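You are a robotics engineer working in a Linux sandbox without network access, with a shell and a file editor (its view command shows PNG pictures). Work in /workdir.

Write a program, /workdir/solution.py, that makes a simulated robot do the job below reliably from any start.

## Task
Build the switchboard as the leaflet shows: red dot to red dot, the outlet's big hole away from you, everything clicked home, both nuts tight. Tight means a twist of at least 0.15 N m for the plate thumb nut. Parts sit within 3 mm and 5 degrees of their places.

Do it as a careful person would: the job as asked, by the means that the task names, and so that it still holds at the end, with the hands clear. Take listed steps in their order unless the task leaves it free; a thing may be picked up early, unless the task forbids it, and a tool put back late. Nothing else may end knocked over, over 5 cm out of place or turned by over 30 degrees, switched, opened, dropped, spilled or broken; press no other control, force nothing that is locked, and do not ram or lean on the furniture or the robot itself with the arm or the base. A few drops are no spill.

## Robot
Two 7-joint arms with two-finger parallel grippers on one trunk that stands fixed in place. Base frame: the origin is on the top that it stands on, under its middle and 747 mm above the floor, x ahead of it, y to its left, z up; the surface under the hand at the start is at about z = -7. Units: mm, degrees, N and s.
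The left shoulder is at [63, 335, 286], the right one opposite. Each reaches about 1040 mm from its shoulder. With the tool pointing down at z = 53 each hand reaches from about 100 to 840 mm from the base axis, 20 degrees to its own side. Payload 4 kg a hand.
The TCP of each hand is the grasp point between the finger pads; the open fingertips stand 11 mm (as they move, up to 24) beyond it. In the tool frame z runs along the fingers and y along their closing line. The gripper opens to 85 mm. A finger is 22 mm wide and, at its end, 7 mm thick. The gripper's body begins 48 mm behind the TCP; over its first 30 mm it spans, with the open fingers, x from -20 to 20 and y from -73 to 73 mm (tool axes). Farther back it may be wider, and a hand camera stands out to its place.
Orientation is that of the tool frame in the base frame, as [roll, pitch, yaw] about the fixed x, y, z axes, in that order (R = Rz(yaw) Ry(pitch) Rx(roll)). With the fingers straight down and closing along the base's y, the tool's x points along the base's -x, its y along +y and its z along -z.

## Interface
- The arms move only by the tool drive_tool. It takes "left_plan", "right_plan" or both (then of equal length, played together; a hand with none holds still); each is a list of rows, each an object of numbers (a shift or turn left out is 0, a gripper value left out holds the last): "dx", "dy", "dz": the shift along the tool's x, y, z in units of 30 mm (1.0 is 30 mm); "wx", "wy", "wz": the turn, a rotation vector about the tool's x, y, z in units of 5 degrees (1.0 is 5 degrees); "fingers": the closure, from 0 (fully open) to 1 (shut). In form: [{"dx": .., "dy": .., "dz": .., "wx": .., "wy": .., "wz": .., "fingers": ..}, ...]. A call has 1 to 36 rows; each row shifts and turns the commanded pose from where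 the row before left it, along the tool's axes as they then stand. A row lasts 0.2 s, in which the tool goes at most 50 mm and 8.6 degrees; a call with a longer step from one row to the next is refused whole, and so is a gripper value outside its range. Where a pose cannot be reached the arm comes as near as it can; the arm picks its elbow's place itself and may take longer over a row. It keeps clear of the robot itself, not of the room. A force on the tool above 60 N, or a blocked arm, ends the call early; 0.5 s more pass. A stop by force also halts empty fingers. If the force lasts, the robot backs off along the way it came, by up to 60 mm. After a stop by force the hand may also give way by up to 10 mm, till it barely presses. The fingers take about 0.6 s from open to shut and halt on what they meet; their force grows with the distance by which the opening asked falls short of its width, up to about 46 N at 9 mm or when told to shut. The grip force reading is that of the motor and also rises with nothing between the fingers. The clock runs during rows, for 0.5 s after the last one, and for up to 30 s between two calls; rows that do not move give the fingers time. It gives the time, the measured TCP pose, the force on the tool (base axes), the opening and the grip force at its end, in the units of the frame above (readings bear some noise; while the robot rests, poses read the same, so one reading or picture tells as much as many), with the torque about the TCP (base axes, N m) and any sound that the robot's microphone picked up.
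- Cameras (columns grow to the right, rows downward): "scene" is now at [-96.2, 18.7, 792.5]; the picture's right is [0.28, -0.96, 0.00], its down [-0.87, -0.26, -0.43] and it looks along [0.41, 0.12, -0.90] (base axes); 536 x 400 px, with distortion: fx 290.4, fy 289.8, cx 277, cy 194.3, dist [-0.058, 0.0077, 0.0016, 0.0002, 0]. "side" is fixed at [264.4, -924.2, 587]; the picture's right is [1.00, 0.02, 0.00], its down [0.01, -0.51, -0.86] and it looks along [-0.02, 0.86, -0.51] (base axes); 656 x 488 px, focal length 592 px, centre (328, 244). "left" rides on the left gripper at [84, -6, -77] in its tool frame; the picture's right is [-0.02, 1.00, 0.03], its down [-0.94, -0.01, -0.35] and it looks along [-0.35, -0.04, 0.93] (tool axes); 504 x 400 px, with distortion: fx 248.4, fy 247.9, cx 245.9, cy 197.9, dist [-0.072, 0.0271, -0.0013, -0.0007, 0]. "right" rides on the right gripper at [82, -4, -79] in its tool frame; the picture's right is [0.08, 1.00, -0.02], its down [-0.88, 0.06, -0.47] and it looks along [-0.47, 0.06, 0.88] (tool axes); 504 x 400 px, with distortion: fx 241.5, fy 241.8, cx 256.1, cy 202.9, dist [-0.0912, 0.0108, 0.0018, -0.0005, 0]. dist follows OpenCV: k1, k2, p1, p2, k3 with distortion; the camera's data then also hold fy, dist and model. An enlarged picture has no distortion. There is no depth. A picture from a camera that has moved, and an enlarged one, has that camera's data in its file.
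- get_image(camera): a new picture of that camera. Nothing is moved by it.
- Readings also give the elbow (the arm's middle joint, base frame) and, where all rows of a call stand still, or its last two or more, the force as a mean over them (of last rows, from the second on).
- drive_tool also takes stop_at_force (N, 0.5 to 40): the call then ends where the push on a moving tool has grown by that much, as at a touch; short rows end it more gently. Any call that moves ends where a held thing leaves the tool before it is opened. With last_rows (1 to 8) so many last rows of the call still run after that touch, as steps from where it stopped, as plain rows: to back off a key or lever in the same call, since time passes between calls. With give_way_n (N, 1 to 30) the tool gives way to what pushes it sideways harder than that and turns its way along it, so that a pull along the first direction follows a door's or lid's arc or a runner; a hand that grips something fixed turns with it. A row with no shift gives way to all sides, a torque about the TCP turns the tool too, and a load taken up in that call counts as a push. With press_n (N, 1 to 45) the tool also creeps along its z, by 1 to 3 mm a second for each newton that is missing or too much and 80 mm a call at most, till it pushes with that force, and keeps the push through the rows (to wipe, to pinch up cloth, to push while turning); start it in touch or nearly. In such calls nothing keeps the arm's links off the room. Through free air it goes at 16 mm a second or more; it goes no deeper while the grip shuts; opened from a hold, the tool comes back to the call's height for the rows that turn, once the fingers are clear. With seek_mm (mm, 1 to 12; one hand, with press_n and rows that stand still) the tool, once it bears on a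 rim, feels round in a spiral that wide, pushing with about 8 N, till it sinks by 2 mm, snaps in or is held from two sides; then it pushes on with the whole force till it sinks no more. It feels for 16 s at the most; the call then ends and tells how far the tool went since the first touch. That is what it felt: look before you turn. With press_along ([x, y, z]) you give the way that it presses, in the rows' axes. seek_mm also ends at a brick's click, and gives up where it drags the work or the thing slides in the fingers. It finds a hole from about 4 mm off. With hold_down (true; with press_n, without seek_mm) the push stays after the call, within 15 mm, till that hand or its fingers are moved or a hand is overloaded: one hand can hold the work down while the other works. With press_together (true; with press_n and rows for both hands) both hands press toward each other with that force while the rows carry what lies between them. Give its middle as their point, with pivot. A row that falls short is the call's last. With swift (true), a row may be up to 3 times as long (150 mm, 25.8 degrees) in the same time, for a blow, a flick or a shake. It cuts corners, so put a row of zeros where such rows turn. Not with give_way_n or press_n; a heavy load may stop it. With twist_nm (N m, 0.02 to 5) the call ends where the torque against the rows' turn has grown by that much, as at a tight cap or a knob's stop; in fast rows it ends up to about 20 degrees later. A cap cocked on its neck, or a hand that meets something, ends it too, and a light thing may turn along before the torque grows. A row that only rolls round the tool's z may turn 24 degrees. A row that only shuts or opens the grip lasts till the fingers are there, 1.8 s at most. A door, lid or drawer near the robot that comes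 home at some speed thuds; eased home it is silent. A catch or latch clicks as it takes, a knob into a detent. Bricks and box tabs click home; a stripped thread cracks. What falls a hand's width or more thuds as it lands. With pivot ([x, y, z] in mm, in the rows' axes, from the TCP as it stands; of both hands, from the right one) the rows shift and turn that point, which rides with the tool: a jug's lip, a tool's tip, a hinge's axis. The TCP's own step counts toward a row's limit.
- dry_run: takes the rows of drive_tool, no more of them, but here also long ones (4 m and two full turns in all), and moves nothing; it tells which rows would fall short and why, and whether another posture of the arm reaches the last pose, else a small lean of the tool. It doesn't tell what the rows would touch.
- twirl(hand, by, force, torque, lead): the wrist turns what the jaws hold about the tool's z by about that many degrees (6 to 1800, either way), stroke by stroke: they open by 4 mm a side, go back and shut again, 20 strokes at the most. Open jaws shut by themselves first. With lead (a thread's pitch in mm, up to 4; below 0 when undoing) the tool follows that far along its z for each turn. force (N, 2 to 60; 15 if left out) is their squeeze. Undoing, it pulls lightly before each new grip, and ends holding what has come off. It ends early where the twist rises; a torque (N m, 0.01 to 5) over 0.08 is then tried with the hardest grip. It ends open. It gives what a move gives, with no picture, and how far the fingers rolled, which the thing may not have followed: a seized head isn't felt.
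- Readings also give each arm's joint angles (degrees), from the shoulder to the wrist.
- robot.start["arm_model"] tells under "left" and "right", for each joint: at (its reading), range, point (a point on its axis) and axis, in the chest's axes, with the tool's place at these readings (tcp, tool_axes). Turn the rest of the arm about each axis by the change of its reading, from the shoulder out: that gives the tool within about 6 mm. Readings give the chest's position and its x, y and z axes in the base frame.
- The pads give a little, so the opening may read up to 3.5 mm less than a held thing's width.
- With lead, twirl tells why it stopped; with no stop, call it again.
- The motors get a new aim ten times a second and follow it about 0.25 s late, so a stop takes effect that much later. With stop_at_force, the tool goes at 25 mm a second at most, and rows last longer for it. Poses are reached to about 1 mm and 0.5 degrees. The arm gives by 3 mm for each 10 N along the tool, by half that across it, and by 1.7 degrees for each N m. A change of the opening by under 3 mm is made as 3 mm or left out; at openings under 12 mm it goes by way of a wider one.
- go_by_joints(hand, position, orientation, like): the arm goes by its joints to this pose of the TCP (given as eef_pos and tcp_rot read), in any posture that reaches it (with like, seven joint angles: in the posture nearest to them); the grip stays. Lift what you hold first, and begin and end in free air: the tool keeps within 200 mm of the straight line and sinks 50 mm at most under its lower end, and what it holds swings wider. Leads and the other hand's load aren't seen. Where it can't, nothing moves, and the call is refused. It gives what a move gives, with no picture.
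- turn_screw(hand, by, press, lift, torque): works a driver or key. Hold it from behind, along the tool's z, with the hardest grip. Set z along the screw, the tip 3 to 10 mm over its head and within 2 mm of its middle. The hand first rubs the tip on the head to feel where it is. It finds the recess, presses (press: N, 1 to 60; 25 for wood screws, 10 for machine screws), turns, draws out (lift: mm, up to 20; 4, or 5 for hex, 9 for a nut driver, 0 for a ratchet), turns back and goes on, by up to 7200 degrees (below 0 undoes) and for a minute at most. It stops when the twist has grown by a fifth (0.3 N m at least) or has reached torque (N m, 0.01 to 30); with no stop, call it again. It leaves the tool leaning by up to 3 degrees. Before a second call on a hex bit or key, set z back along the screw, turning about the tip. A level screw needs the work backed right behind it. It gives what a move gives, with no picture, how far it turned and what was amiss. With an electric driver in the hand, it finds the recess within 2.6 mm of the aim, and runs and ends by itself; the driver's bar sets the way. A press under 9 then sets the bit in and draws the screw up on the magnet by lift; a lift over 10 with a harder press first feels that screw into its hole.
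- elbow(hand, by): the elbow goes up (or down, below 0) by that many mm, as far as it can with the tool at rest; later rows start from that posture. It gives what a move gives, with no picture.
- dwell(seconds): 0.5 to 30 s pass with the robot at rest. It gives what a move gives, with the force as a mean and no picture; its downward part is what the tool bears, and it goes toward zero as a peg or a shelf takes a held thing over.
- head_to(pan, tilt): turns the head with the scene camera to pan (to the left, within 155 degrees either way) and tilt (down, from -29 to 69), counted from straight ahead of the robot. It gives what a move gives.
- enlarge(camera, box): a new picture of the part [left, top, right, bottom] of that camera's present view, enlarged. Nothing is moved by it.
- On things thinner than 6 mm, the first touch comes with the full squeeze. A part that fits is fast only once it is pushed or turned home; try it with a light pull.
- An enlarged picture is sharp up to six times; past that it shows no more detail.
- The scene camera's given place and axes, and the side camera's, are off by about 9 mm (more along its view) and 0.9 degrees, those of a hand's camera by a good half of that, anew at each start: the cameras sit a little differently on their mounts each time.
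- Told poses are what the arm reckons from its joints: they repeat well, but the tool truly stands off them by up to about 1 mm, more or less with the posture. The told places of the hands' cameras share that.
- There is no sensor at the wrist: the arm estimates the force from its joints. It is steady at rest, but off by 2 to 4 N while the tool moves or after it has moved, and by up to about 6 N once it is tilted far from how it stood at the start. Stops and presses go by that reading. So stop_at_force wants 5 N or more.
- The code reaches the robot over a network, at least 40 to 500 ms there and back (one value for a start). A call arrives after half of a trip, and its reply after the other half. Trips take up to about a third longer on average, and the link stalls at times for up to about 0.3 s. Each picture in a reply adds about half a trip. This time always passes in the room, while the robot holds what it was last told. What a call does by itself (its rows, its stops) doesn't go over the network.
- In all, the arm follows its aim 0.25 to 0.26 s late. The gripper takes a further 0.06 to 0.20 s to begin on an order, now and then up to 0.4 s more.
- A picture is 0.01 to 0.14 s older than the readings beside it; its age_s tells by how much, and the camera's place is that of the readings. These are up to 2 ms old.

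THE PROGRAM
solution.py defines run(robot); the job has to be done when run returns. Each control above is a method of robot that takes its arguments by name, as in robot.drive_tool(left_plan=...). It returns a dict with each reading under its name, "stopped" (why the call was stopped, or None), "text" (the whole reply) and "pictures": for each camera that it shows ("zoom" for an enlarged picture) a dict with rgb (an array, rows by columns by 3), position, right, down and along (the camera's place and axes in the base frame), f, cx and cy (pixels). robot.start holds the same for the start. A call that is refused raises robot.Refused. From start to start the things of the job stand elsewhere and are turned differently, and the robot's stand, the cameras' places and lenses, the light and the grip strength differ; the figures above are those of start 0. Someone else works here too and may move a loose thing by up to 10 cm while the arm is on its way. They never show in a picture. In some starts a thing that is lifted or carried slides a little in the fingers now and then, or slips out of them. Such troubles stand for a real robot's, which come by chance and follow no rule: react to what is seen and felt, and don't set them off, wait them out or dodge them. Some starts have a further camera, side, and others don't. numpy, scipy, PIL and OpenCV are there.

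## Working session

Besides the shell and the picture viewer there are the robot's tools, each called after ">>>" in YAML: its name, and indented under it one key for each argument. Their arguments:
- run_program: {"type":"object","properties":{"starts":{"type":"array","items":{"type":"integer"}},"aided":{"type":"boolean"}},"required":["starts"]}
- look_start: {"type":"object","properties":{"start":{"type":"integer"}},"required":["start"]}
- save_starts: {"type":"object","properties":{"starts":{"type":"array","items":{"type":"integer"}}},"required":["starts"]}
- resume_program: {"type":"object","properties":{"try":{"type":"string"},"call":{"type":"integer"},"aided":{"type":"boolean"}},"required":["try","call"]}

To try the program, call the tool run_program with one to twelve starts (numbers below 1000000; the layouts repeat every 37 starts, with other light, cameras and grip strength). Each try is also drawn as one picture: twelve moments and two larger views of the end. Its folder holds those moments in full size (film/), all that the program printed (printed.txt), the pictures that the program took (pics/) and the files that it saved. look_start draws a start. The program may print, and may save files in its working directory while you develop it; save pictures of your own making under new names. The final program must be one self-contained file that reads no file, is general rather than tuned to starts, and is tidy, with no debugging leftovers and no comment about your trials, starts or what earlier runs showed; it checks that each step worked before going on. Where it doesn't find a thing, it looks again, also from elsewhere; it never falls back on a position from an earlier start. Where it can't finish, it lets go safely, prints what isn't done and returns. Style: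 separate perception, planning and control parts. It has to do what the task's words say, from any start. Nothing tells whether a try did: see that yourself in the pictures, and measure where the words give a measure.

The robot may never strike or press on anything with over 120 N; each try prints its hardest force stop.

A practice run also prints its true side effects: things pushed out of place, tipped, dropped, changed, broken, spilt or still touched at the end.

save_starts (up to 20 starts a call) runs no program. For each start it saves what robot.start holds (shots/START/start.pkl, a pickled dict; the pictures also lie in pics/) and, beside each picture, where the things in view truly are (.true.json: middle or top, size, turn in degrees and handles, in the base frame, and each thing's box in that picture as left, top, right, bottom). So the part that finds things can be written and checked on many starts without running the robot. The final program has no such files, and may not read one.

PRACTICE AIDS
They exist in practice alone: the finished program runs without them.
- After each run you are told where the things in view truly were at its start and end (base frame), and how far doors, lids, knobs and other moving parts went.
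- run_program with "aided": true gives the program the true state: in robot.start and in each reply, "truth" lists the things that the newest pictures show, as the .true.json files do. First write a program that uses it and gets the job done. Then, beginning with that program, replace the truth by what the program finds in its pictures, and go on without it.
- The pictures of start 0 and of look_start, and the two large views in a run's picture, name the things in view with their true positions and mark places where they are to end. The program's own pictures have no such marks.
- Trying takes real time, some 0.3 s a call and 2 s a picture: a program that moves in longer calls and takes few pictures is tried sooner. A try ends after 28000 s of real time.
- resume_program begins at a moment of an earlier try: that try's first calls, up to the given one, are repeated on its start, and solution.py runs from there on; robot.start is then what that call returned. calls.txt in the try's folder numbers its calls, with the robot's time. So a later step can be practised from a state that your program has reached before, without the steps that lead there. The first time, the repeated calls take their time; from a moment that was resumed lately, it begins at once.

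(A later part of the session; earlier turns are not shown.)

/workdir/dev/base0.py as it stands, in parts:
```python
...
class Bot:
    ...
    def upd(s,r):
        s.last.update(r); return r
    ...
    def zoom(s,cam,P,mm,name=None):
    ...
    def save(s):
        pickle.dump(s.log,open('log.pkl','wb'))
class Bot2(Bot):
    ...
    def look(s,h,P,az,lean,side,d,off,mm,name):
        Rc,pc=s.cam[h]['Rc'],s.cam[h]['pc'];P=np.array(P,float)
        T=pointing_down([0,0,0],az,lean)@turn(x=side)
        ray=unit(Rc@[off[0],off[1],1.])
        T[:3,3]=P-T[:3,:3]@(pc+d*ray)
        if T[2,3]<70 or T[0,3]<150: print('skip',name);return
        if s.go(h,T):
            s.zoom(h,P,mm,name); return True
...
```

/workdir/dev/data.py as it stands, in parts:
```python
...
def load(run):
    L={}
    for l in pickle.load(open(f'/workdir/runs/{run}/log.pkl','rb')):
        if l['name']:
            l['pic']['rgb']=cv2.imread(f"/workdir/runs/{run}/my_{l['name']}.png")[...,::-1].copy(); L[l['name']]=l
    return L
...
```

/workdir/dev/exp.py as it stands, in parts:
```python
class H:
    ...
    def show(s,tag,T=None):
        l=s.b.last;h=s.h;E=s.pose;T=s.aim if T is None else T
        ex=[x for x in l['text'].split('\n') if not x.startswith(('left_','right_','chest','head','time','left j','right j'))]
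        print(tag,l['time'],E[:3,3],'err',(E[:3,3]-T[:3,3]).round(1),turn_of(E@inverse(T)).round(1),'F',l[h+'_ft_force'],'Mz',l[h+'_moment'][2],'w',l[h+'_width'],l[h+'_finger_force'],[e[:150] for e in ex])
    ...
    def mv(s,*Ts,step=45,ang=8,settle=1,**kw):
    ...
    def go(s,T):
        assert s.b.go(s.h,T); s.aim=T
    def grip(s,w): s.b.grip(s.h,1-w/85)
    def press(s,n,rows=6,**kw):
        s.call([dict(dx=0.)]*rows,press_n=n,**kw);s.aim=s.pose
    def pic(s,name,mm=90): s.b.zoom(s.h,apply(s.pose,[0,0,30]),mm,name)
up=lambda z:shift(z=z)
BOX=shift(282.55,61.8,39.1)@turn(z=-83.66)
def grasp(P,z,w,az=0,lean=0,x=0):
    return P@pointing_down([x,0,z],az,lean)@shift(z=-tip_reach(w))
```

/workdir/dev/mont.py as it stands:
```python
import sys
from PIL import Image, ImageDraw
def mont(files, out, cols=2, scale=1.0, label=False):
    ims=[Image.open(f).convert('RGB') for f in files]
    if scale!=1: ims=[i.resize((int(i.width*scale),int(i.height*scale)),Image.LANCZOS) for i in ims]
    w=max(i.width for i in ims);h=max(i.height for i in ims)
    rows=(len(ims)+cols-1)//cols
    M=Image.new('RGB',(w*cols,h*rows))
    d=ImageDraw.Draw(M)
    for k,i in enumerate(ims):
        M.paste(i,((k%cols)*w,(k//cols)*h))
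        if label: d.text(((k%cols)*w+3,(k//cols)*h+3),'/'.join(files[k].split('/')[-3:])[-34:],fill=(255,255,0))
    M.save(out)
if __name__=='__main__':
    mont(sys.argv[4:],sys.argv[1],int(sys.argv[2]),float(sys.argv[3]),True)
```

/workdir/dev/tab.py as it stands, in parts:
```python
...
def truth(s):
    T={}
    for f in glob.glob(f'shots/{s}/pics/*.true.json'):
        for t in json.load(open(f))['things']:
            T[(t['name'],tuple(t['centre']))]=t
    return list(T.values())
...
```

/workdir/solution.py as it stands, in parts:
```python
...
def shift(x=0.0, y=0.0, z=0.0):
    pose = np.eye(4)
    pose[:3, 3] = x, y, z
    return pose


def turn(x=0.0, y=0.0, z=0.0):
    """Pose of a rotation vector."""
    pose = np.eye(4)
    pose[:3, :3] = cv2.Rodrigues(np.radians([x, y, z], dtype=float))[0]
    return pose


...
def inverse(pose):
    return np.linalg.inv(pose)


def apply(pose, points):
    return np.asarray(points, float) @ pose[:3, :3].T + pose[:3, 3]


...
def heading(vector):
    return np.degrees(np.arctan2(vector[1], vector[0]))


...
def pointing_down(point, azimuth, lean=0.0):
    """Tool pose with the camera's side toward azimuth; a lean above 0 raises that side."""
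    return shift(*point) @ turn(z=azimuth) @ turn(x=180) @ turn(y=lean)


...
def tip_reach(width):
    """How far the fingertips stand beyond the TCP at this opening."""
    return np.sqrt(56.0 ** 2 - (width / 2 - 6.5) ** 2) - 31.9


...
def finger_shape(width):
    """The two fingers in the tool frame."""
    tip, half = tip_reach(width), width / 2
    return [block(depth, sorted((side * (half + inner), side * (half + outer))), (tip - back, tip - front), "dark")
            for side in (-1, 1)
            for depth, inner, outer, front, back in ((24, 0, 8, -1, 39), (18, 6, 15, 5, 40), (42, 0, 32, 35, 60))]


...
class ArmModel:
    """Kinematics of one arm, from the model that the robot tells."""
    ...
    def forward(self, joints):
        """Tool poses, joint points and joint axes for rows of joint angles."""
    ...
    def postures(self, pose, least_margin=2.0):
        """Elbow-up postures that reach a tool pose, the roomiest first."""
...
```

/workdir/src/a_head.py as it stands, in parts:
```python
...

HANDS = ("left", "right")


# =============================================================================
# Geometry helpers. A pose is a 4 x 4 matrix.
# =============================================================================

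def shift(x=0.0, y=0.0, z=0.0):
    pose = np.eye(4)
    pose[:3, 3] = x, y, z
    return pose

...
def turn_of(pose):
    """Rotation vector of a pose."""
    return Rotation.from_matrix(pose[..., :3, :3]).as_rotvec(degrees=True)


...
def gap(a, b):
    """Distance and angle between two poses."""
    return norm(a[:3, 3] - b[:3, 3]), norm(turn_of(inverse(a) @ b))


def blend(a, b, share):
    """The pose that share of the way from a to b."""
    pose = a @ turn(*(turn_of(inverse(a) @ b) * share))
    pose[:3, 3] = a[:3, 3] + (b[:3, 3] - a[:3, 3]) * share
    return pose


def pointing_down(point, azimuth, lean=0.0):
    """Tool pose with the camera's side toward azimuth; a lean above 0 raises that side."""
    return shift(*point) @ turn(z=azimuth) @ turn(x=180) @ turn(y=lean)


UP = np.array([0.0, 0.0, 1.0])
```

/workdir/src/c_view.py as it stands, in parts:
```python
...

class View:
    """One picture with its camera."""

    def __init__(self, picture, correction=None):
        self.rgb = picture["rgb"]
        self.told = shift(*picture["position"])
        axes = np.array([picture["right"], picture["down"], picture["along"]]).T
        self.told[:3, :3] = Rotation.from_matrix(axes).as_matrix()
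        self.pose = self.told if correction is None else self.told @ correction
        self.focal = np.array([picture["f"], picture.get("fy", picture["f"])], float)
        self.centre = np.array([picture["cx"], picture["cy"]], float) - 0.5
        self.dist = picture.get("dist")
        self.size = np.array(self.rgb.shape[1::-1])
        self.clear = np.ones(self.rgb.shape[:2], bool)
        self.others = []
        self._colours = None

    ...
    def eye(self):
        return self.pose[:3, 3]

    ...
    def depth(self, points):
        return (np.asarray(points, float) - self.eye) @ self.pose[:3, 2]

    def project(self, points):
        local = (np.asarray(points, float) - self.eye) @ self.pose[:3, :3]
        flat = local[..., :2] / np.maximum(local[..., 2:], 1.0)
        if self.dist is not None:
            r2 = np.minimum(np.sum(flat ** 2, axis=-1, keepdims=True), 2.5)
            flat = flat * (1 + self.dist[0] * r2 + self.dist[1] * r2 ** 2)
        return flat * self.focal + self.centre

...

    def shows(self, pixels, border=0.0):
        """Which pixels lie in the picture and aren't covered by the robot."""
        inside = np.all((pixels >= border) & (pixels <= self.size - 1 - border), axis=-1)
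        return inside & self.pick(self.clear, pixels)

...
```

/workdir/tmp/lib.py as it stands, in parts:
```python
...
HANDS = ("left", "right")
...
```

>>> resume_program:
  try: "012_start0"
  call: 289

```text
start 0: the program crashed; ended at 716 s after 43 calls; force stops 0; side effects: sb carrier is still touched; picture: runs/013_start0/film.png
truly, at the start (base frame, mm): module grid middle [398.0, 291.0, 7.0], turned -84.0 degrees; face plate middle [507.0, -232.0, 3.0], turned -86.0 degrees; fuse module middle [347.0, -274.0, 5.0], turned -163.0 degrees; indicator module middle [8.0, 158.0, 5.0], turned 34.0 degrees; outlet module middle [194.0, 594.0, 8.0], turned 123.0 degrees; switch module middle [258.0, 395.0, 5.0], turned 170.0 degrees; switch module middle [295.0, 465.0, 5.0], turned 169.0 degrees; switch module middle [164.0, 242.0, 5.0], turned -48.0 degrees; switch module middle [121.0, 524.0, 5.0], turned 70.0 degrees; switch module middle [418.0, -401.0, 5.0], turned 13.0 degrees; bell push module middle [345.0, -388.0, 5.0], turned 84.0 degrees; fan regulator module middle [280.0, -197.0, 14.0], turned 50.0 degrees; fuse carrier middle [194.0, -285.0, 0.0], turned 66.0 degrees; regulator cap middle [269.0, -283.0, 1.0], turned 23.0 degrees; plate thumb nut middle [211.0, 310.0, 1.0], turned 32.0 degrees; plate thumb nut middle [125.0, -137.0, 1.0], turned -67.0 degrees
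truly, at the end (base frame, mm): module grid middle [283.0, 62.0, 44.0], turned -84.0 degrees; face plate middle [283.0, 62.0, 52.0], turned -84.0 degrees; fuse module middle [268.0, 192.0, 50.0], turned -83.0 degrees; indicator module middle [8.0, 158.0, 5.0], turned 34.0 degrees; outlet module middle [194.0, 594.0, 8.0], turned 123.0 degrees; switch module middle [258.0, 395.0, 5.0], turned 170.0 degrees; switch module middle [295.0, 465.0, 5.0], turned 169.0 degrees; switch module middle [164.0, 242.0, 5.0], turned -48.0 degrees; switch module middle [121.0, 524.0, 5.0], turned 70.0 degrees; switch module middle [428.0, -415.0, 5.0], turned 20.0 degrees; bell push module middle [318.0, -386.0, 11.0], turned -100.0 degrees; fan regulator module middle [296.0, -56.0, 52.0], turned 96.0 degrees; fuse carrier middle [501.0, 99.0, 101.0], turned -24.0 degrees; regulator cap middle [296.0, -56.0, 70.0], turned -2.0 degrees; plate thumb nut middle [211.0, 310.0, 1.0], turned 32.0 degrees; plate thumb nut middle [419.0, -79.0, 3.0], turned 91.0 degrees
Traceback (most recent call last):
  File "solution.py", line 699, in run
    R.mv(up(100)@T,step=20);R.go(up(100)@T2);R.mv(up(8)@T2,step=20);R.mv(up(-3)@T2,step=1,stop_at_force=5);R.show('set',T2);R.grip(45);R.mv(up(100)@T2,step=10)
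                            ~~~~^^^^^^^^^^^^
  File "solution.py", line 670, in go
    assert s.b.go(s.h,T); s.aim=T
           ~~~~~~^^^^^^^
AssertionError
```

```bash
cd /workdir && cat runs/013_start0/out.txt | cut -c1-330; python3 dev/mont.py tmp/m2.png 6 0.55 runs/013_start0/my_*.png
```

```text
nut gripped 633.8 [ 124.9 -137.2   20.7] err [-0.1 -0.2  0.1] [ 0.  -0.2  0.1] F [1.3, 2.0, -0.1] Mz 0.0 w 0.0 37.6 []
nut down (2.5, 0) 645.2 [ 303.5 -106.3   86. ] err [2.2 0.3 3. ] [ 0.1  0.2 -0.1] F [1.9, 2.8, 0.1] Mz 0.05 w 0.0 36.5 ["stopped in row 15 (left hand): the force on the tool changed by as much as was asked; the commanded pose now lies on the row's line, as far along as t"]
 up 646.9 [ 303.5 -106.5   97.1] err [ 2.2  0.1 14.1] [ 0.   0.1 -0.1] F [1.3, 0.7, -1.5] Mz -0.38 w 0.0 37.0 []
nut down (1.2, 0) 651.7 [ 302.5 -106.5   86.1] err [1.2 0.1 3.1] [ 0.1  0.2 -0.1] F [0.5, 1.5, 0.7] Mz -0.02 w 0.0 36.6 ["stopped in row 15 (left hand): the force on the tool changed by as much as was asked; the commanded pose now lies on the row's line, as far along as t"]
 up 653.4 [ 302.5 -106.5   96.9] err [ 1.2  0.1 13.9] [ 0.   0.1 -0.1] F [-0.6, 1.8, -1.1] Mz -0.17 w 0.0 37.3 []
nut down (0, 0) 658.0 [ 301.3 -106.1   86. ] err [0.  0.5 3. ] [ 0.1  0.2 -0.1] F [0.1, 2.3, 0.7] Mz 0.15 w 0.0 37.0 ["stopped in row 14 (left hand): the force on the tool changed by as much as was asked; the commanded pose now lies on the row's line, as far along as t"]
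twirl 680.1 [ 300.4 -105.7   86.2] err [-0.9  0.9  3.2] [  0.3   0.1 -29.9] F [2.6, 3.1, 0.0] Mz -0.03 w 0.0 37.0 ['fingers rolled: 210.0', 'strokes: 2', 'stopped: the grip shut on nothing']
[54.7, 40.4, -10.2, 92.9, 9.1, 47.8, 14.9]
car gripped 691.5 [ 192.3 -288.3   18.9] err [ 0.1 -0.4  0.4] [-0.  -0.1 -0.1] F [1.1, 1.7, -1.5] Mz 0.06 w 31.3 46.0 []
car gripped 712.9 [487.1 105.9  20.5] err [-0.   0.2  0.3] [0.  0.1 0.1] F [0.6, 1.6, 0.8] Mz -0.21 w 31.3 45.6 []
REFUSED it found no way there; nothing moved [ 27.   25.4  -2.9 124.4  58.6   4.7 116.7] [-38.1  60.8 -54.3 106.5 -16.9  31.6 107.3]
```

View /workdir/tmp/m2.png

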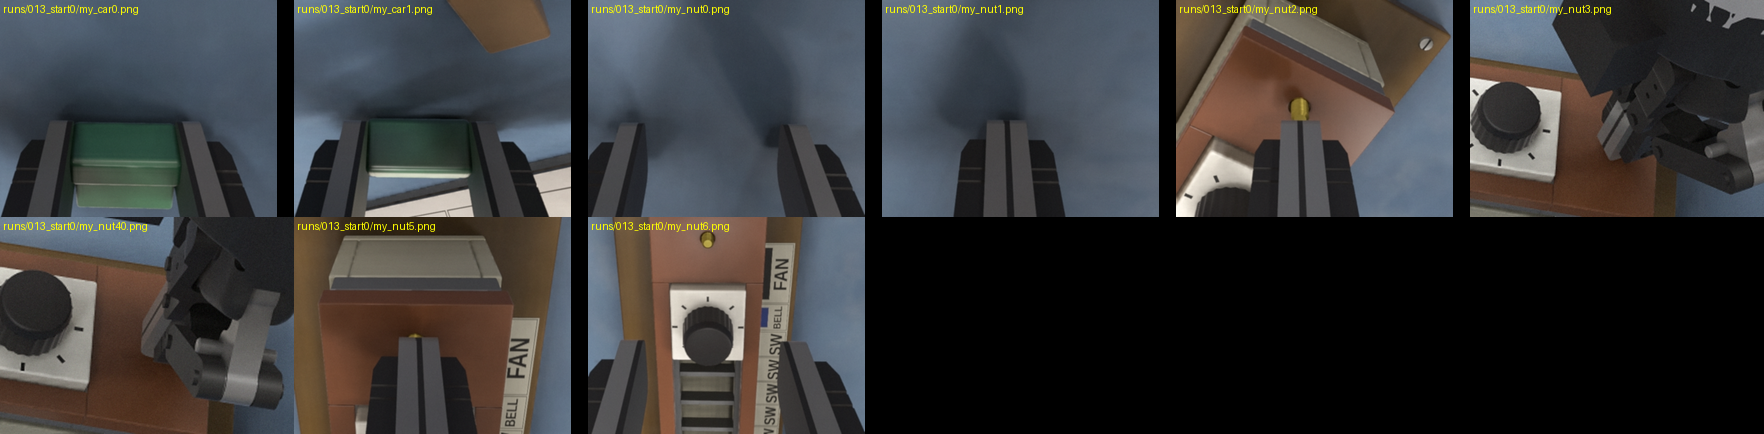

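```bash
cd /workdir && cat src/[a-z]_*.py dev/base0.py dev/exp.py - > solution.py <<'EOF'
def run(robot):
    sys.stdout=open('out.txt','w',buffering=1);np.set_printoptions(suppress=True)
    b=Bot2(robot);L=H(b,'left');R=H(b,'right')
    L.mv(up(60)@L.aim)
    for k,(az,lean) in enumerate(((-60,-10),(-10,-10),(-120,-10),(-170,-20),(170,-20),(100,-20),(40,-10))):
        try: b.look('left',[419,-79,3],az,lean,0,200,(0,-0.2),50,f'lying{k}')
        except Exception as e: print(e)
    b.save()
    L.go(pointing_down([300,600,250],0))
    C=shift(211.5,310,-7.3)@turn(z=20)
    T=grasp(C,4,21.7);R.go(pointing_down([400,0,200],50));R.go(up(130)@T);R.grip(40);R.mv(T,step=20);R.grip(0);R.show('nut gripped');R.pic('nut1')
    T2=grasp(BOX@shift(-169.4,0,16),4,21.7,120);R.mv(up(100)@T,up(30)@T2,step=30);R.mv(up(14)@T2,step=4);R.pic('nut2')
    for off in ((2.5,0),(1.2,0),(0,0)):
        E=shift(*off,0)@T2;R.mv(up(14)@E,step=3);R.mv(up(-2)@E,step=1,stop_at_force=5);R.show(f'nut down {off}',T2)
        if off[0]: R.mv(up(14)@E,step=3,stop_at_force=10);R.show(' up',T2)
    print(b.last['right_joint angles'])
    for k in range(10):
        b.upd(robot.twirl(hand='right',by=360,force=20,torque=0.25,lead=1.0));R.show('twirl',T2);print(b.last['right_joint angles'])
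        b.zoom('scene',apply(BOX,[-169.4,0,24]),100,f'nut4{k}')
        if b.last['stopped']: print(b.last['stopped']);break
    R.aim=R.pose;R.pic('nut5');R.grip(40);R.mv(up(80)@R.aim);R.pic('nut6');R.go(pointing_down([400,-200,250],65));R.go(pointing_down([300,-600,250],65));R=L
    b.save()
    M=shift(192.96,-286.07,-0.45)@turn(z=heading([-.4,-.91]))@turn(y=82)
    T=pointing_down(apply(M,[0,0,2])*[1,1,0]+[0,0,-5],heading([-.4,-.91]))@shift(z=-tip_reach(30));R.go(pointing_down([400,100,200],-60));R.go(up(120)@T);R.grip(45);R.mv(T,step=20);R.grip(0);R.show('car gripped')
    E=shift(450,50,0)@turn(z=35)@shift(-193,286,0);R.mv(up(130)@T,up(130)@E@T,up(5)@E@T,step=30);R.mv(up(-2)@E@T,step=1,stop_at_force=5);R.grip(45);R.mv(up(80)@E@T);M=E@M
    T=pointing_down(apply(M,[0,0,3])*[1,1,0]+[0,0,-0.5],heading(M[:3,2]),-28)@shift(z=-tip_reach(30));R.mv(up(60)@T);R.mv(T,step=10,stop_at_force=8);R.grip(0);R.show('car gripped');R.pic('car1')
    inh=inverse(T)@M;U=shift(450,50,-7.3+12.1);T2=U@inverse(inh);U=U@turn(z=-80-heading(T2[:3,2]));T2=U@inverse(inh)
    R.mv(up(30)@T,up(30)@T2,step=20);R.mv(up(8)@T2,step=20);R.mv(up(-3)@T2,step=1,stop_at_force=5);R.show('set',T2);R.grip(45);R.mv(up(100)@T2,step=10)
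    T=grasp(U,3,30)
    if T[1,0]>0: T=grasp(U,3,30,180)
    R.mv(up(100)@T);R.mv(T,step=20);R.pic('car2');R.grip(0);R.show('car top');R.pic('car3')
    T2=grasp(BOX@shift(-5.5*23.71,0,22.1+12.1),3,30);R.mv(up(130)@T,up(50)@T2,step=30)
    for off in ((2.5,0),(1.2,0),(0,1.2),(0,-1.2),(0,0)):
        E=shift(*off,0)@T2;R.mv(up(10)@E,step=3);R.mv(up(-8)@E,step=1,stop_at_force=5);R.show(f'car down {off}',T2)
        if any(off): R.mv(up(10)@E,step=3,stop_at_force=10)
    R.pic('car4')
    for f in (10,20,30,45):
        R.press(f);R.show(f'press {f}',T2)
        if 'heard' in b.last['text']: break
    R.grip(45);R.mv(up(60)@T2);R.pic('car5')
    b.save()
EOF
```

```text
(no output)
```

>>> resume_program:
  try: "012_start0"
  call: 289

```text
start 0: the program ran to its end; ended at 985 s after 101 calls; force stops 0; side effects: none; picture: runs/014_start0/film.png
truly, at the start (base frame, mm): module grid middle [398.0, 291.0, 7.0], turned -84.0 degrees; face plate middle [507.0, -232.0, 3.0], turned -86.0 degrees; fuse module middle [347.0, -274.0, 5.0], turned -163.0 degrees; indicator module middle [8.0, 158.0, 5.0], turned 34.0 degrees; outlet module middle [194.0, 594.0, 8.0], turned 123.0 degrees; switch module middle [258.0, 395.0, 5.0], turned 170.0 degrees; switch module middle [295.0, 465.0, 5.0], turned 169.0 degrees; switch module middle [164.0, 242.0, 5.0], turned -48.0 degrees; switch module middle [121.0, 524.0, 5.0], turned 70.0 degrees; switch module middle [418.0, -401.0, 5.0], turned 13.0 degrees; bell push module middle [345.0, -388.0, 5.0], turned 84.0 degrees; fan regulator module middle [280.0, -197.0, 14.0], turned 50.0 degrees; fuse carrier middle [194.0, -285.0, 0.0], turned 66.0 degrees; regulator cap middle [269.0, -283.0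, 1.0], turned 23.0 degrees; plate thumb nut middle [211.0, 310.0, 1.0], turned 32.0 degrees; plate thumb nut middle [125.0, -137.0, 1.0], turned -67.0 degrees
truly, at the end (base frame, mm): module grid middle [283.0, 62.0, 44.0], turned -84.0 degrees; face plate middle [283.0, 62.0, 52.0], turned -84.0 degrees; fuse module middle [269.0, 192.0, 49.0], turned -84.0 degrees; indicator module middle [8.0, 158.0, 5.0], turned 34.0 degrees; outlet module middle [194.0, 594.0, 8.0], turned 123.0 degrees; switch module middle [258.0, 395.0, 5.0], turned 170.0 degrees; switch module middle [295.0, 465.0, 5.0], turned 169.0 degrees; switch module middle [164.0, 242.0, 5.0], turned -48.0 degrees; switch module middle [121.0, 524.0, 5.0], turned 70.0 degrees; switch module middle [428.0, -415.0, 5.0], turned 20.0 degrees; bell push module middle [318.0, -386.0, 11.0], turned -100.0 degrees; fan regulator module middle [296.0, -56.0, 52.0], turned 96.0 degrees; fuse carrier middle [269.0, 192.0, 73.0], turned 96.0 degrees; regulator cap middle [296.0, -56.0, 70.0], turned -2.0 degrees; plate thumb nut middle [264.0, 230.0, 64.0], turned -20.0 degrees; plate thumb nut middle [419.0, -79.0, 3.0], turned 91.0 degrees
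```

```bash
cd /workdir && cat runs/014_start0/out.txt | sed 's/the force on the tool changed by as much as was asked.*//' | cut -c1-330; python3 dev/mont.py tmp/m2.png 6 0.55 runs/014_start0/my_*.png
```

```text
via [420. -65. 122.]
nut gripped 684.3 [211.2 310.   20.1] err [-0.3  0.  -0.5] [-0.2  0.   0.1] F [-1.5, 2.2, -1.2] Mz 0.02 w 21.5 46.4 []
nut down (2.5, 0) 693.3 [266.4 229.5  89.4] err [ 2.6 -0.7  6.4] [ 0.1 -0.2 -0.2] F [-2.4, 1.0, 2.0] Mz 0.11 w 20.9 46.0 ["stopped in row 11 (right hand): 
 up 694.8 [266.5 230.5  97. ] err [ 2.7  0.3 14. ] [ 0.1 -0.2 -0.2] F [-1.7, 1.4, -1.5] Mz 0.03 w 20.9 46.1 []
nut down (1.2, 0) 698.5 [264.1 230.3  88.7] err [0.3 0.1 5.7] [ 0.1  0.1 -0.2] F [-1.8, 2.0, -3.2] Mz 0.01 w 20.3 45.7 ["stopped in row 9 (right hand): 
 up 700.0 [265.1 230.1  98. ] err [ 1.3 -0.1 15. ] [ 0.1 -0.2 -0.2] F [-0.6, 1.2, -0.6] Mz 0.06 w 20.3 45.7 []
nut down (0, 0) 704.6 [263.8 230.3  88.9] err [-0.   0.1  5.9] [ 0.1 -0.2 -0.2] F [1.1, 2.2, 0.3] Mz 0.13 w 20.3 45.4 ["stopped in row 14 (right hand): 
[68.0, 50.3, -4.0, 69.7, 3.7, 59.9, -36.2]
twirl 736.2 [263.9 230.4  88.4] err [0.1 0.2 5.4] [ 0.1 -0.3 -0.2] F [0.0, 1.7, -0.6] Mz -0.05 w 31.6 0.1 ['fingers rolled: 360.0', 'strokes: 4']
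[67.6, 50.4, -4.9, 69.7, 4.7, 59.9, -36.9]
twirl 768.3 [263.9 230.1  87.7] err [ 0.1 -0.1  4.7] [ 0.1 -0.9 -0.4] F [0.6, 0.2, -0.7] Mz -0.02 w 31.6 0.1 ['fingers rolled: 360.0', 'strokes: 4']
[67.7, 50.3, -5.1, 70.1, 5.5, 59.3, -37.9]
twirl 800.7 [263.6 230.5  86.5] err [-0.2  0.3  3.5] [ 0.2 -1.2 -0.6] F [0.4, 1.1, -0.1] Mz 0.03 w 31.6 0.0 ['fingers rolled: 360.0', 'strokes: 4']
[67.8, 50.3, -5.2, 70.5, 5.9, 58.8, -38.4]
twirl 833.1 [263.5 230.3  85.4] err [-0.3  0.1  2.4] [ 0.2 -1.2 -0.9] F [-0.5, 1.0, -1.0] Mz 0.04 w 31.6 0.0 ['fingers rolled: 360.0', 'strokes: 4']
[67.9, 50.3, -5.2, 70.5, 6.0, 58.8, -38.9]
twirl 865.4 [263.5 230.2  84.6] err [-0.3  0.   1.6] [ 0.3 -1.4 -1.1] F [1.8, 2.6, -2.0] Mz 0.0 w 31.6 0.0 ['fingers rolled: 360.0', 'strokes: 4']
[68.1, 50.3, -5.0, 70.7, 6.1, 58.6, -39.2]
twirl 879.9 [262.8 231.1  84.4] err [-1.   0.9  1.4] [  0.7  -0.8 -79.8] F [0.0, -0.2, 0.3] Mz 0.09 w 31.6 0.1 ['fingers rolled: 69.0', 'strokes: 3', 'stopped: the twist at the wrist rose to the torque asked for']
[77.6, 50.7, 14.3, 70.6, -11.8, 59.8, -106.0]
the twist at the wrist rose to the torque asked for
via [404.  17. 222.]
car gripped 910.5 [ 191.8 -287.8   19.1] err [-0.4  0.1  0.6] [-0.1  0.  -0.1] F [1.2, 0.8, 0.2] Mz -0.06 w 31.3 46.2 []
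car gripped 928.0 [453.2  36.   20.2] err [ 0.5 -0.2 -0. ] [-0.   0.1  0.2] F [0.5, 2.3, 0.6] Mz 0.06 w 31.3 45.7 []
set 936.0 [447.5  68.   22.7] err [ 0.7 -0.2  1.2] [0.1 0.1 0.1] F [1.2, 0.3, 2.2] Mz -0.18 w 31.3 46.0 ["stopped in row 10 (left hand): 
car top 946.4 [450.4  49.8  30.9] err [ 0.4 -0.2 -0.4] [ 0.   0.3 -0.1] F [0.7, 1.4, 1.1] Mz -0.06 w 31.3 45.7 []
car down (2.5, 0) 956.2 [271.7 191.1 105.2] err [ 3.6 -0.3  5.4] [-0.1 -0.   0.1] F [-0.5, 2.7, 0.4] Mz 0.03 w 31.3 45.9 ["stopped in row 7 (left hand): 
car down (1.2, 0) 960.9 [270.1 191.  105. ] err [ 2.  -0.4  5.2] [-0.1 -0.   0.1] F [0.0, 1.4, -0.2] Mz 0.05 w 31.3 46.1 ["stopped in row 8 (left hand): 
car down (0, 1.2) 966.2 [268.6 191.3 101.7] err [ 0.5 -0.1  1.9] [-0.1 -0.   0.1] F [0.5, 1.7, 0.6] Mz 0.16 w 31.3 45.6 ["stopped in row 11 (left hand): 
car down (0, -1.2) 971.5 [268.5 190.3 101.6] err [ 0.4 -1.1  1.8] [-0.1 -0.   0.1] F [-0.7, 2.6, 0.8] Mz 0.02 w 31.3 46.0 ["stopped in row 10 (left hand): 
car down (0, 0) 977.0 [268.7 190.7 101.6] err [ 0.6 -0.7  1.8] [-0.1 -0.   0.1] F [-0.4, 1.6, 1.3] Mz 0.06 w 31.3 46.1 ["stopped in row 11 (left hand): 
press 10 979.4 [269.  190.5 101.4] err [ 0.9 -0.9  1.6] [ 0.  -0.   0.1] F [-1.7, 2.4, 9.7] Mz 0.07 w 31.3 45.7 []
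press 20 981.3 [268.7 190.7  99.8] err [ 0.6 -0.7  0. ] [0.1 0.1 0.1] F [-2.1, 3.6, 21.5] Mz 0.06 w 31.3 46.3 ['heard: snap']
```

View /workdir/tmp/m2.png

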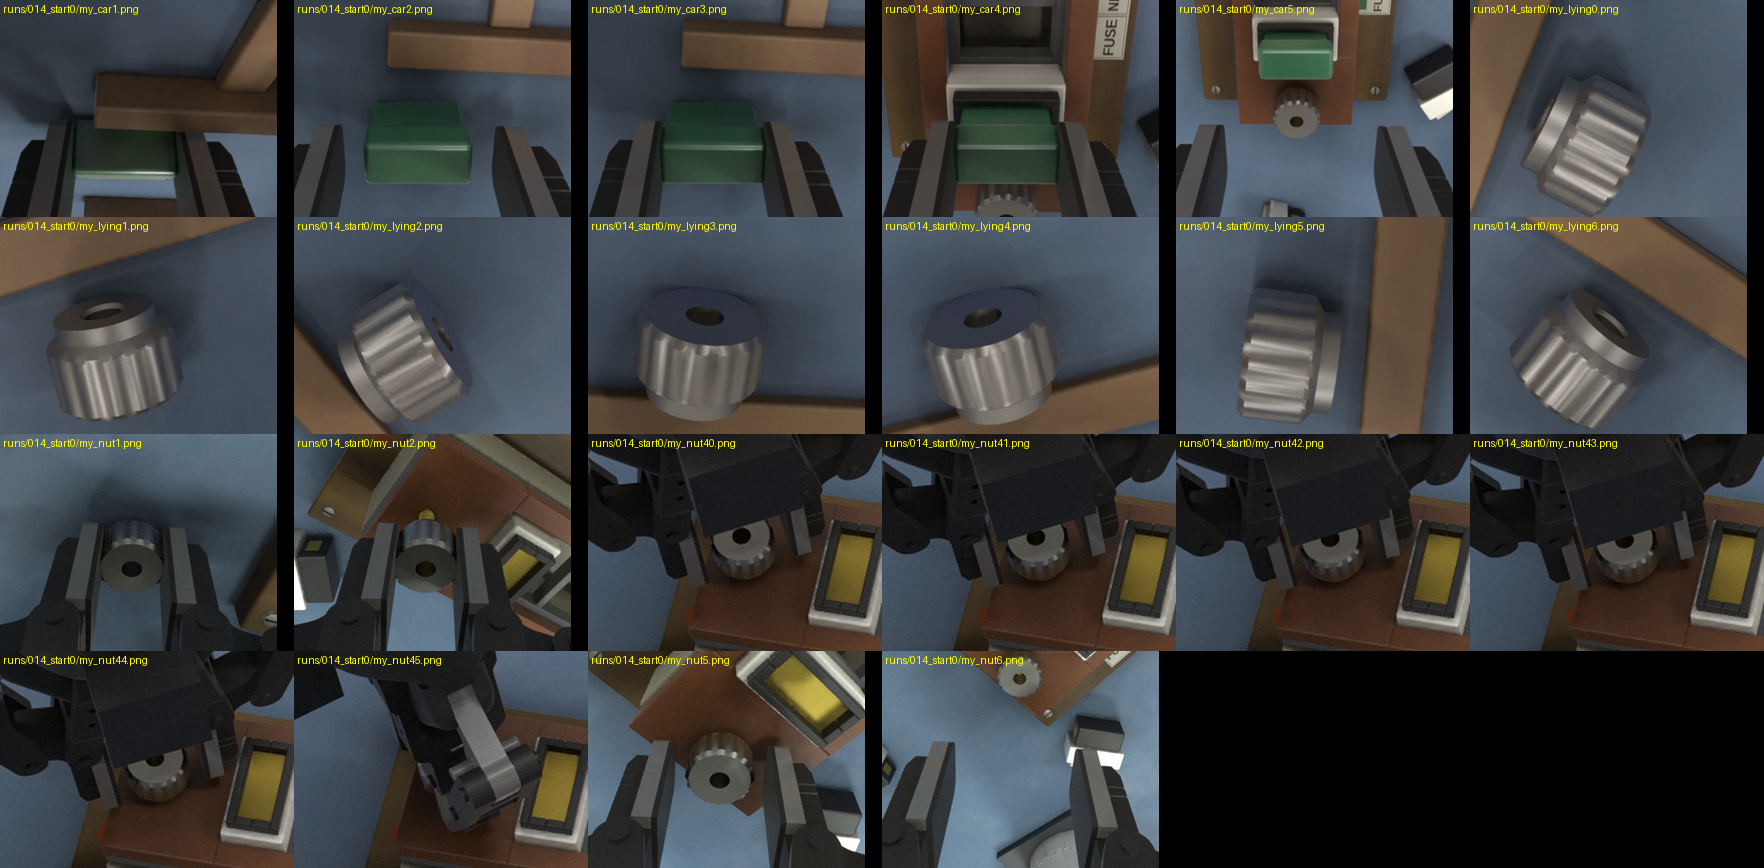

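```bash
cd /workdir
df -h . | tail -1; ls runs/014_start0/pics | tail -4; du -sh runs/014_start0; cat runs/014_start0/pics/$(ls runs/014_start0/pics | grep json | tail -1) | head -c 600; echo
cat > dev/t9.py <<'EOF'
from data import *
from tab import truth
for s in range(20):
    S=pickle.load(open(f'shots/{s}/start.pkl','rb'))
    print(s,*[(np.round(S[h+'_eef_pos']).astype(int).tolist(),np.round(S[h+'_joint angles']).astype(int).tolist()) for h in HANDS])
print({t['name'] for s in range(20) for t in truth(s)})
EOF
python3 dev/t9.py; python3 dev/mont.py tmp/m.png 3 0.8 shots/{1,3,7,9,12,14}/pics/*side.png
```

```text
/dev/vda        252G  1.7G   80G   3% /
444_zoom.json
444_zoom.png
449_zoom.json
449_zoom.png
16M	runs/014_start0
{"position": [284.2, 109.5, 230.3], "right": [-0.9956, -0.0881, -0.0314], "down": [-0.0934, 0.9301, 0.3554], "along": [-0.0022, 0.3567, -0.9343], "f": 688.9, "cx": 185.9, "cy": -19.8, "age_s": 0.052}
0 ([547, 327, 283], [29, 30, 48, 79, -22, 80, -161]) ([425, -176, 322], [-20, 22, -62, 88, 20, 81, 137])
1 ([372, -57, 264], [51, 28, 0, 78, 0, 74, 129]) ([516, -566, 260], [-7, 32, 35, 76, -18, 77, -138])
2 ([453, 557, 266], [-8, 23, 32, 88, -13, 73, -138]) ([374, 40, 306], [50, 25, 0, 75, 0, 80, 131])
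3 ([417, 515, 321], [-6, 13, 27, 90, -6, 78, -146]) ([374, 32, 288], [49, 24, 0, 79, 0, 77, 131])
4 ([460, -17, 371], [41, 31, 0, 53, 0, 96, 139]) ([415, -351, 296], [-130, -46, -72, 99, -44, 97, -121])
5 ([458, 35, 374], [30, 26, -11, 61, 5, 93, 140]) ([388, -247, 356], [126, -30, 77, 95, 29, 92, 130])
6 ([457, 294, 317], [-39, 23, -64, 89, 21, 81, 154]) ([440, -132, 311], [0, 21, -39, 85, 13, 79, 140])
7 ([413, 202, 369], [-11, 12, -38, 85, 7, 86, 153]) ([432, -157, 272], [-4, 20, -40, 93, 14, 71, 142])
8 ([457, -44, 368], [42, 34, -2, 48, 1, 98, 136]) ([429, -540, 363], [0, 17, 42, 79, -11, 88, -139])
9 ([439, 441, 332], [15, 13, 40, 90, -9, 80, -154]) ([374, -42, 323], [37, 16, -8, 84, 2, 80, 135])
10 ([447, 105, 292], [9, 23, -31, 84, 12, 76, 139]) ([378, -263, 328], [121, -31, 76, 102, 30, 87, 130])
11 ([484, 247, 268], [-23, 27, -51, 90, 22, 74, 149]) ([413, -202, 346], [-28, 18, -64, 88, 16, 84, 143])
12 ([460, -7, 371], [40, 30, 0, 54, 0, 96, 140]) ([469, -490, 330], [12, 22, 50, 82, -17, 84, -142])
13 ([470, 272, 315], [-35, 28, -68, 86, 26, 83, 147]) ([426, -173, 363], [-13, 18, -50, 82, 13, 87, 144])
14 ([458, -34, 371], [41, 33, -3, 50, 2, 98, 137]) ([472, -586, 268], [-15, 27, 27, 81, -12, 75, -138])
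15 ([458, 43, 365], [33, 25, -4, 64, 2, 91, 143]) ([415, -351, 337], [113, -33, 81, 96, 32, 90, 146])
16 ([460, 13, 365], [30, 29, -15, 59, 7, 93, 137]) ([459, -477, 321], [16, 20, 52, 86, -16, 81, -144])
17 ([464, 565, 261], [-12, 25, 27, 86, -12, 72, -139]) ([375, 22, 284], [48, 24, 0, 81, 0, 76, 132])
18 ([543, -8, 299], [30, 42, -13, 48, 9, 91, 140]) ([376, -481, 345], [-1, 5, 28, 94, -2, 81, -151])
19 ([438, 138, 277], [0, 22, -38, 90, 14, 73, 140]) ([420, -186, 342], [-10, 14, -41, 87, 9, 82, 149])
{'indicator module', 'leaflet', 'face plate', 'module grid', 'fuse carrier', 'outlet module', 'switch module', 'regulator cap', 'fan regulator module', 'fuse module', 'bell push module', 'plate thumb nut'}
```

View /workdir/tmp/m.png

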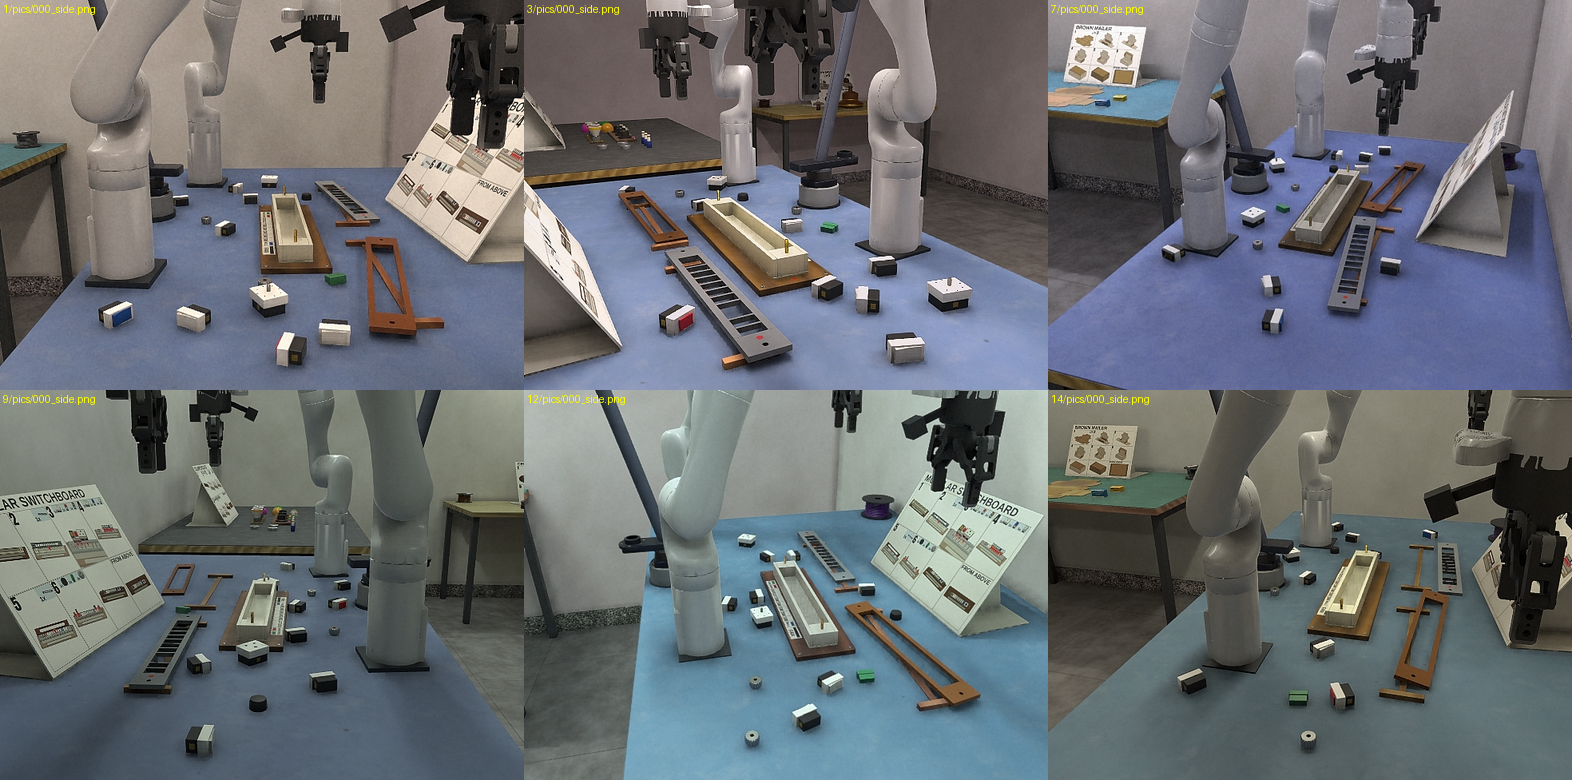

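```bash
cd /workdir && cat > src/p_arm.py <<'EOF'


# =============================================================================
# Control
# =============================================================================

class Link:
    """The robot and its latest readings."""

    def __init__(self, robot):
        self.robot, self.reading = robot, dict(robot.start)

    def call(self, control, **arguments):
        try:
            reply = getattr(self.robot, control)(**arguments)
        except self.robot.Refused as refusal:
            raise Trouble(f"{control} was refused: {refusal}") from None
        self.reading.update(reply)
        return reply


def rows_between(poses):
    """The rows of drive_tool that lead through these poses."""
    rows = []
    for before, after in zip(poses, poses[1:]):
        step = inverse(before) @ after
        values = np.append(step[:3, 3] / 30, turn_of(step) / 5)
        rows.append(dict(zip(("dx", "dy", "dz", "wx", "wy", "wz"), values.tolist())))
    return rows


class Arm:
    """One arm with its gripper and camera. `aim` is the pose that it was last told."""

    MOST_ROWS = 36

    def __init__(self, link, name):
        self.link, self.name = link, name
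        self.side = 1 if name == "left" else -1
        self.model = ArmModel(link.reading["arm_model"][name], shift(*link.reading["chest position"]))
        self.lens = View(link.call("get_image", camera=name)["pictures"][name])
        self.lens.pose = inverse(self.pose) @ self.lens.told
        self.correction = np.eye(4)
        self.palette = None
        self.aim = self.pose
        self.load = None

    def read(self, what):
        return np.array(self.link.reading[f"{self.name}_{what}"], float)

    @property
    def pose(self):
        pose = shift(*self.read("eef_pos"))
        pose[:3, :3] = Rotation.from_euler("xyz", self.read("tcp_rot"), degrees=True).as_matrix()
        return pose

    @property
    def joints(self):
        return self.read("joint angles")

    @property
    def width(self):
        return float(self.read("width"))

    def photograph(self, point=None, span=None):
        """An undistorted view: all that the camera sees, or span mm about a point."""
        size = self.lens.size
        middle = half = size / 2
        if point is not None:
            local = apply(self.lens.pose @ inverse(self.pose @ self.lens.pose @ self.correction), point)
            half = half * np.clip(span * self.lens.focal[0] / self.lens.depth(local) / size[1], 1 / 6, 1)
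            middle = np.clip(self.lens.project(local), half, size - half)
        box = np.rint([*(middle - half), *(middle + half)]).astype(int).tolist()
        picture = self.link.call("enlarge", camera=self.name, box=box)["pictures"]["zoom"]
        view = View(picture, self.correction, self.palette)
        view.cover(self.pose, finger_shape(round(self.width)))
        return view

    def drive(self, rows, **options):
        reply = self.link.call("drive_tool", **{f"{self.name}_plan": rows}, **options)
        if self.load and self.width < self.load.width - 5:
            self.aim = self.pose
            raise Dropped(f"the {self.load.part.kind.name} slipped from the {self.name} hand")
        return reply

    def can_follow(self, poses):
        picks = np.unique(np.linspace(0, len(poses) - 1, self.MOST_ROWS).round().astype(int))
        try:
            reply = self.link.call("dry_run", **{f"{self.name}_plan": rows_between([self.aim, *np.array(poses)[picks]])})
        except Trouble:
            return False
        return f"{self.name} hand would fall short" not in reply

    def move(self, *poses, step=40.0):
        """Goes through the poses in free air, at most step mm in a row."""
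        path = subdivide([self.aim, *poses], step, 8.0)
        rows = rows_between(path + path[-1:])
        for first in range(0, len(rows), self.MOST_ROWS):
            reply = self.drive(rows[first:first + self.MOST_ROWS])
            if reply["stopped"]:
                self.aim = self.pose
                raise Trouble(f"the {self.name} arm stopped: {reply['stopped']}")
        self.arrive(path[-1])

    def arrive(self, goal):
        distance, angle = gap(self.pose, goal)
        self.aim = goal if distance < 2 and angle < 1.5 else self.pose
        if distance > 5 or angle > 3:
            raise Trouble(f"the {self.name} hand ended {distance:.0f} mm and {angle:.0f} degrees short")

    def feel(self, goal, step=2.0, force=5.0):
        """Goes toward a pose till it meets something, and tells whether it did."""
        start = self.aim
        step = max(step, gap(start, goal)[0] / (self.MOST_ROWS - 2))
        path = subdivide([start, goal], step, 2.0)
        reply = self.drive(rows_between(path + path[-1:]), stop_at_force=force)
        if not reply["stopped"]:
            self.arrive(goal)
            return False
        way = goal[:3, 3] - start[:3, 3]
        self.aim = blend(start, goal, way @ (self.pose[:3, 3] - start[:3, 3]) / (way @ way))
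        return True

    def press(self, force, rows=6, **options):
        """Presses straight down, and tells whether something snapped."""
        along = (-UP @ self.aim[:3, :3]).tolist()
        reply = self.drive([{"dx": 0.0}] * rows, press_n=force, press_along=along, **options)
        self.aim = self.pose
        return "snap" in str(reply.get("heard"))

    def set_fingers(self, width):
        self.drive([{"fingers": float(np.clip(1 - width / 85, 0, 1))}, {"dx": 0.0}])

    def take_posture(self, pose, joints):
        """Goes to a pose by the joints."""
        angles = Rotation.from_matrix(pose[:3, :3]).as_euler("xyz", degrees=True)
        self.link.call("go_by_joints", hand=self.name, position=pose[:3, 3].tolist(),
                       orientation=angles.tolist(), like=joints.tolist())
        self.arrive(pose)
EOF
python3 - <<'EOF'
import re
s=open('/workdir/src/a_head.py').read()
s=s.replace('''HANDS = ("left", "right")
''','''HANDS = ("left", "right")
UP = np.array([0.0, 0.0, 1.0])


class Trouble(Exception):
    """A step didn't work."""


class Dropped(Trouble):
    """What a hand held is gone."""
''').replace('''

UP = np.array([0.0, 0.0, 1.0])
''','''
''') if False else s
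s=s[:s.rindex('\n\nUP =')].rstrip('\n')+'\n'
s=s.replace('''HANDS = ("left", "right")
''','''HANDS = ("left", "right")
UP = np.array([0.0, 0.0, 1.0])


class Trouble(Exception):
    """A step didn't work."""


class Dropped(Trouble):
    """What a hand held is gone."""
''')
s=s.replace('''def pointing_down''','''def subdivide(poses, step, angle):
    """A path through the poses in steps no longer than given."""
    path = [poses[0]]
    for before, after in zip(poses, poses[1:]):
        count = int(np.ceil(max(np.divide(gap(before, after), (step, angle))) - 1e-6))
        path += [blend(before, after, k / count) for k in range(1, count + 1)]
    return path


def pointing_down''')
open('/workdir/src/a_head.py','w').write(s)
s=open('/workdir/src/c_view.py').read()
s=s.replace("def __init__(self, picture, correction=None):\n        self.rgb = picture[\"rgb\"]","def __init__(self, picture, correction=None, palette=None):\n        self.rgb, self.palette = picture[\"rgb\"], palette")
s=s.replace('''    def shows(self''','''    def cover(self, pose, solids):
        """Marks what these solids hide as not to be looked at."""
        covered = np.zeros(self.clear.shape, np.uint8)
        for solid in solids:
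            fill_hull(covered, self.project(apply(pose, solid.corners)), 1)
        self.clear &= covered == 0

    def shows(self''')
s=s.replace('''class View:''','''def fill_hull(image, pixels, value):
    corners = np.rint(np.clip(pixels, -9999, 9999) * 16).astype(np.int32)
    cv2.fillConvexPoly(image, cv2.convexHull(corners), value, shift=4)


class View:''')
open('/workdir/src/c_view.py','w').write(s)
EOF
cat > dev/rec.py <<'EOF'


# ---- development only: log and record views
import sys as _sys, pickle as _pickle, time as _time, builtins as _b
_out=open('out.txt','w',buffering=1); np.set_printoptions(suppress=True,precision=1,linewidth=200)
_LINK=[None];_VIEWS=open('views.pkl','wb');_N=[0]
def log(*a):
    t=_LINK[0].reading['time'] if _LINK[0] else 0
    _b.print(f'[{t:.0f} c{_N[0]}]',*a,file=_out)
_call=Link.call
def _c(self,control,**k):
    _LINK[0]=self;_N[0]+=1
    r=_call(self,control,**k);self.last=r
    return r
Link.call=_c
_photo=Arm.photograph
def _p(self,*a,**k):
    v=_photo(self,*a,**k);v.id=_N[0];r=self.link.last
    cv2.imwrite(f'v{v.id:04d}.png',v.rgb[...,::-1],[cv2.IMWRITE_PNG_COMPRESSION,1])
    f=_sys._getframe(1);tag=[]
    while f and len(tag)<4: tag.append(f.f_code.co_name);f=f.f_back
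    _pickle.dump(dict(id=v.id,arm=self.name,tag=tag,pic={k:x for k,x in r['pictures']['zoom'].items() if k!='rgb'},tool=self.pose,width=self.width,correction=self.correction,args=a,truth=r.get('truth'),time=self.link.reading['time']),_VIEWS);_VIEWS.flush()
    return v
Arm.photograph=_p
EOF
cat src/[a-z]_*.py dev/rec.py - > solution.py <<'EOF'
def sweep(arm,bearing,z=330):
    b=arm.side*bearing
    return pointing_down([*(arm.model.shoulder[:2]+380*np.array([np.cos(np.radians(b)),np.sin(np.radians(b))])),z],b+90*arm.side)
def run(robot):
    link=Link(robot);arms=[Arm(link,h) for h in HANDS]
    _pickle.dump({k:v for k,v in robot.start.items() if k!='pictures'},open('start.pkl','wb'))
    for a in arms:
        a.move(shift(z=400-a.aim[2,3])@a.aim)
        T=sweep(a,20,400);q=a.model.postures(T)[0]
        log(a.joints,q)
        try: a.take_posture(T,q)
        except Trouble as e:
            log(e)
            q0=a.joints
            for s in (1/3,2/3,1):
                qm=q0+(q-q0)*s;Tm=a.model.forward(qm)[0][0];log('via',Tm[:3,3]);a.take_posture(Tm,qm)
        a.move(*[sweep(a,b) for b in (30,50,70,90,110,130)]);log(a.joints)
    for a in arms:
        for b in np.linspace(130,-60,10):
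            a.move(sweep(a,b));a.photograph()
        log(a.joints)
        P=[sweep(a,b) for b in range(-50,91,10)]
        log(a.can_follow(P),link.last['text'][:300],list(link.last))
        a.move(*P);log(a.joints)
EOF
```

```text
(no output)
```

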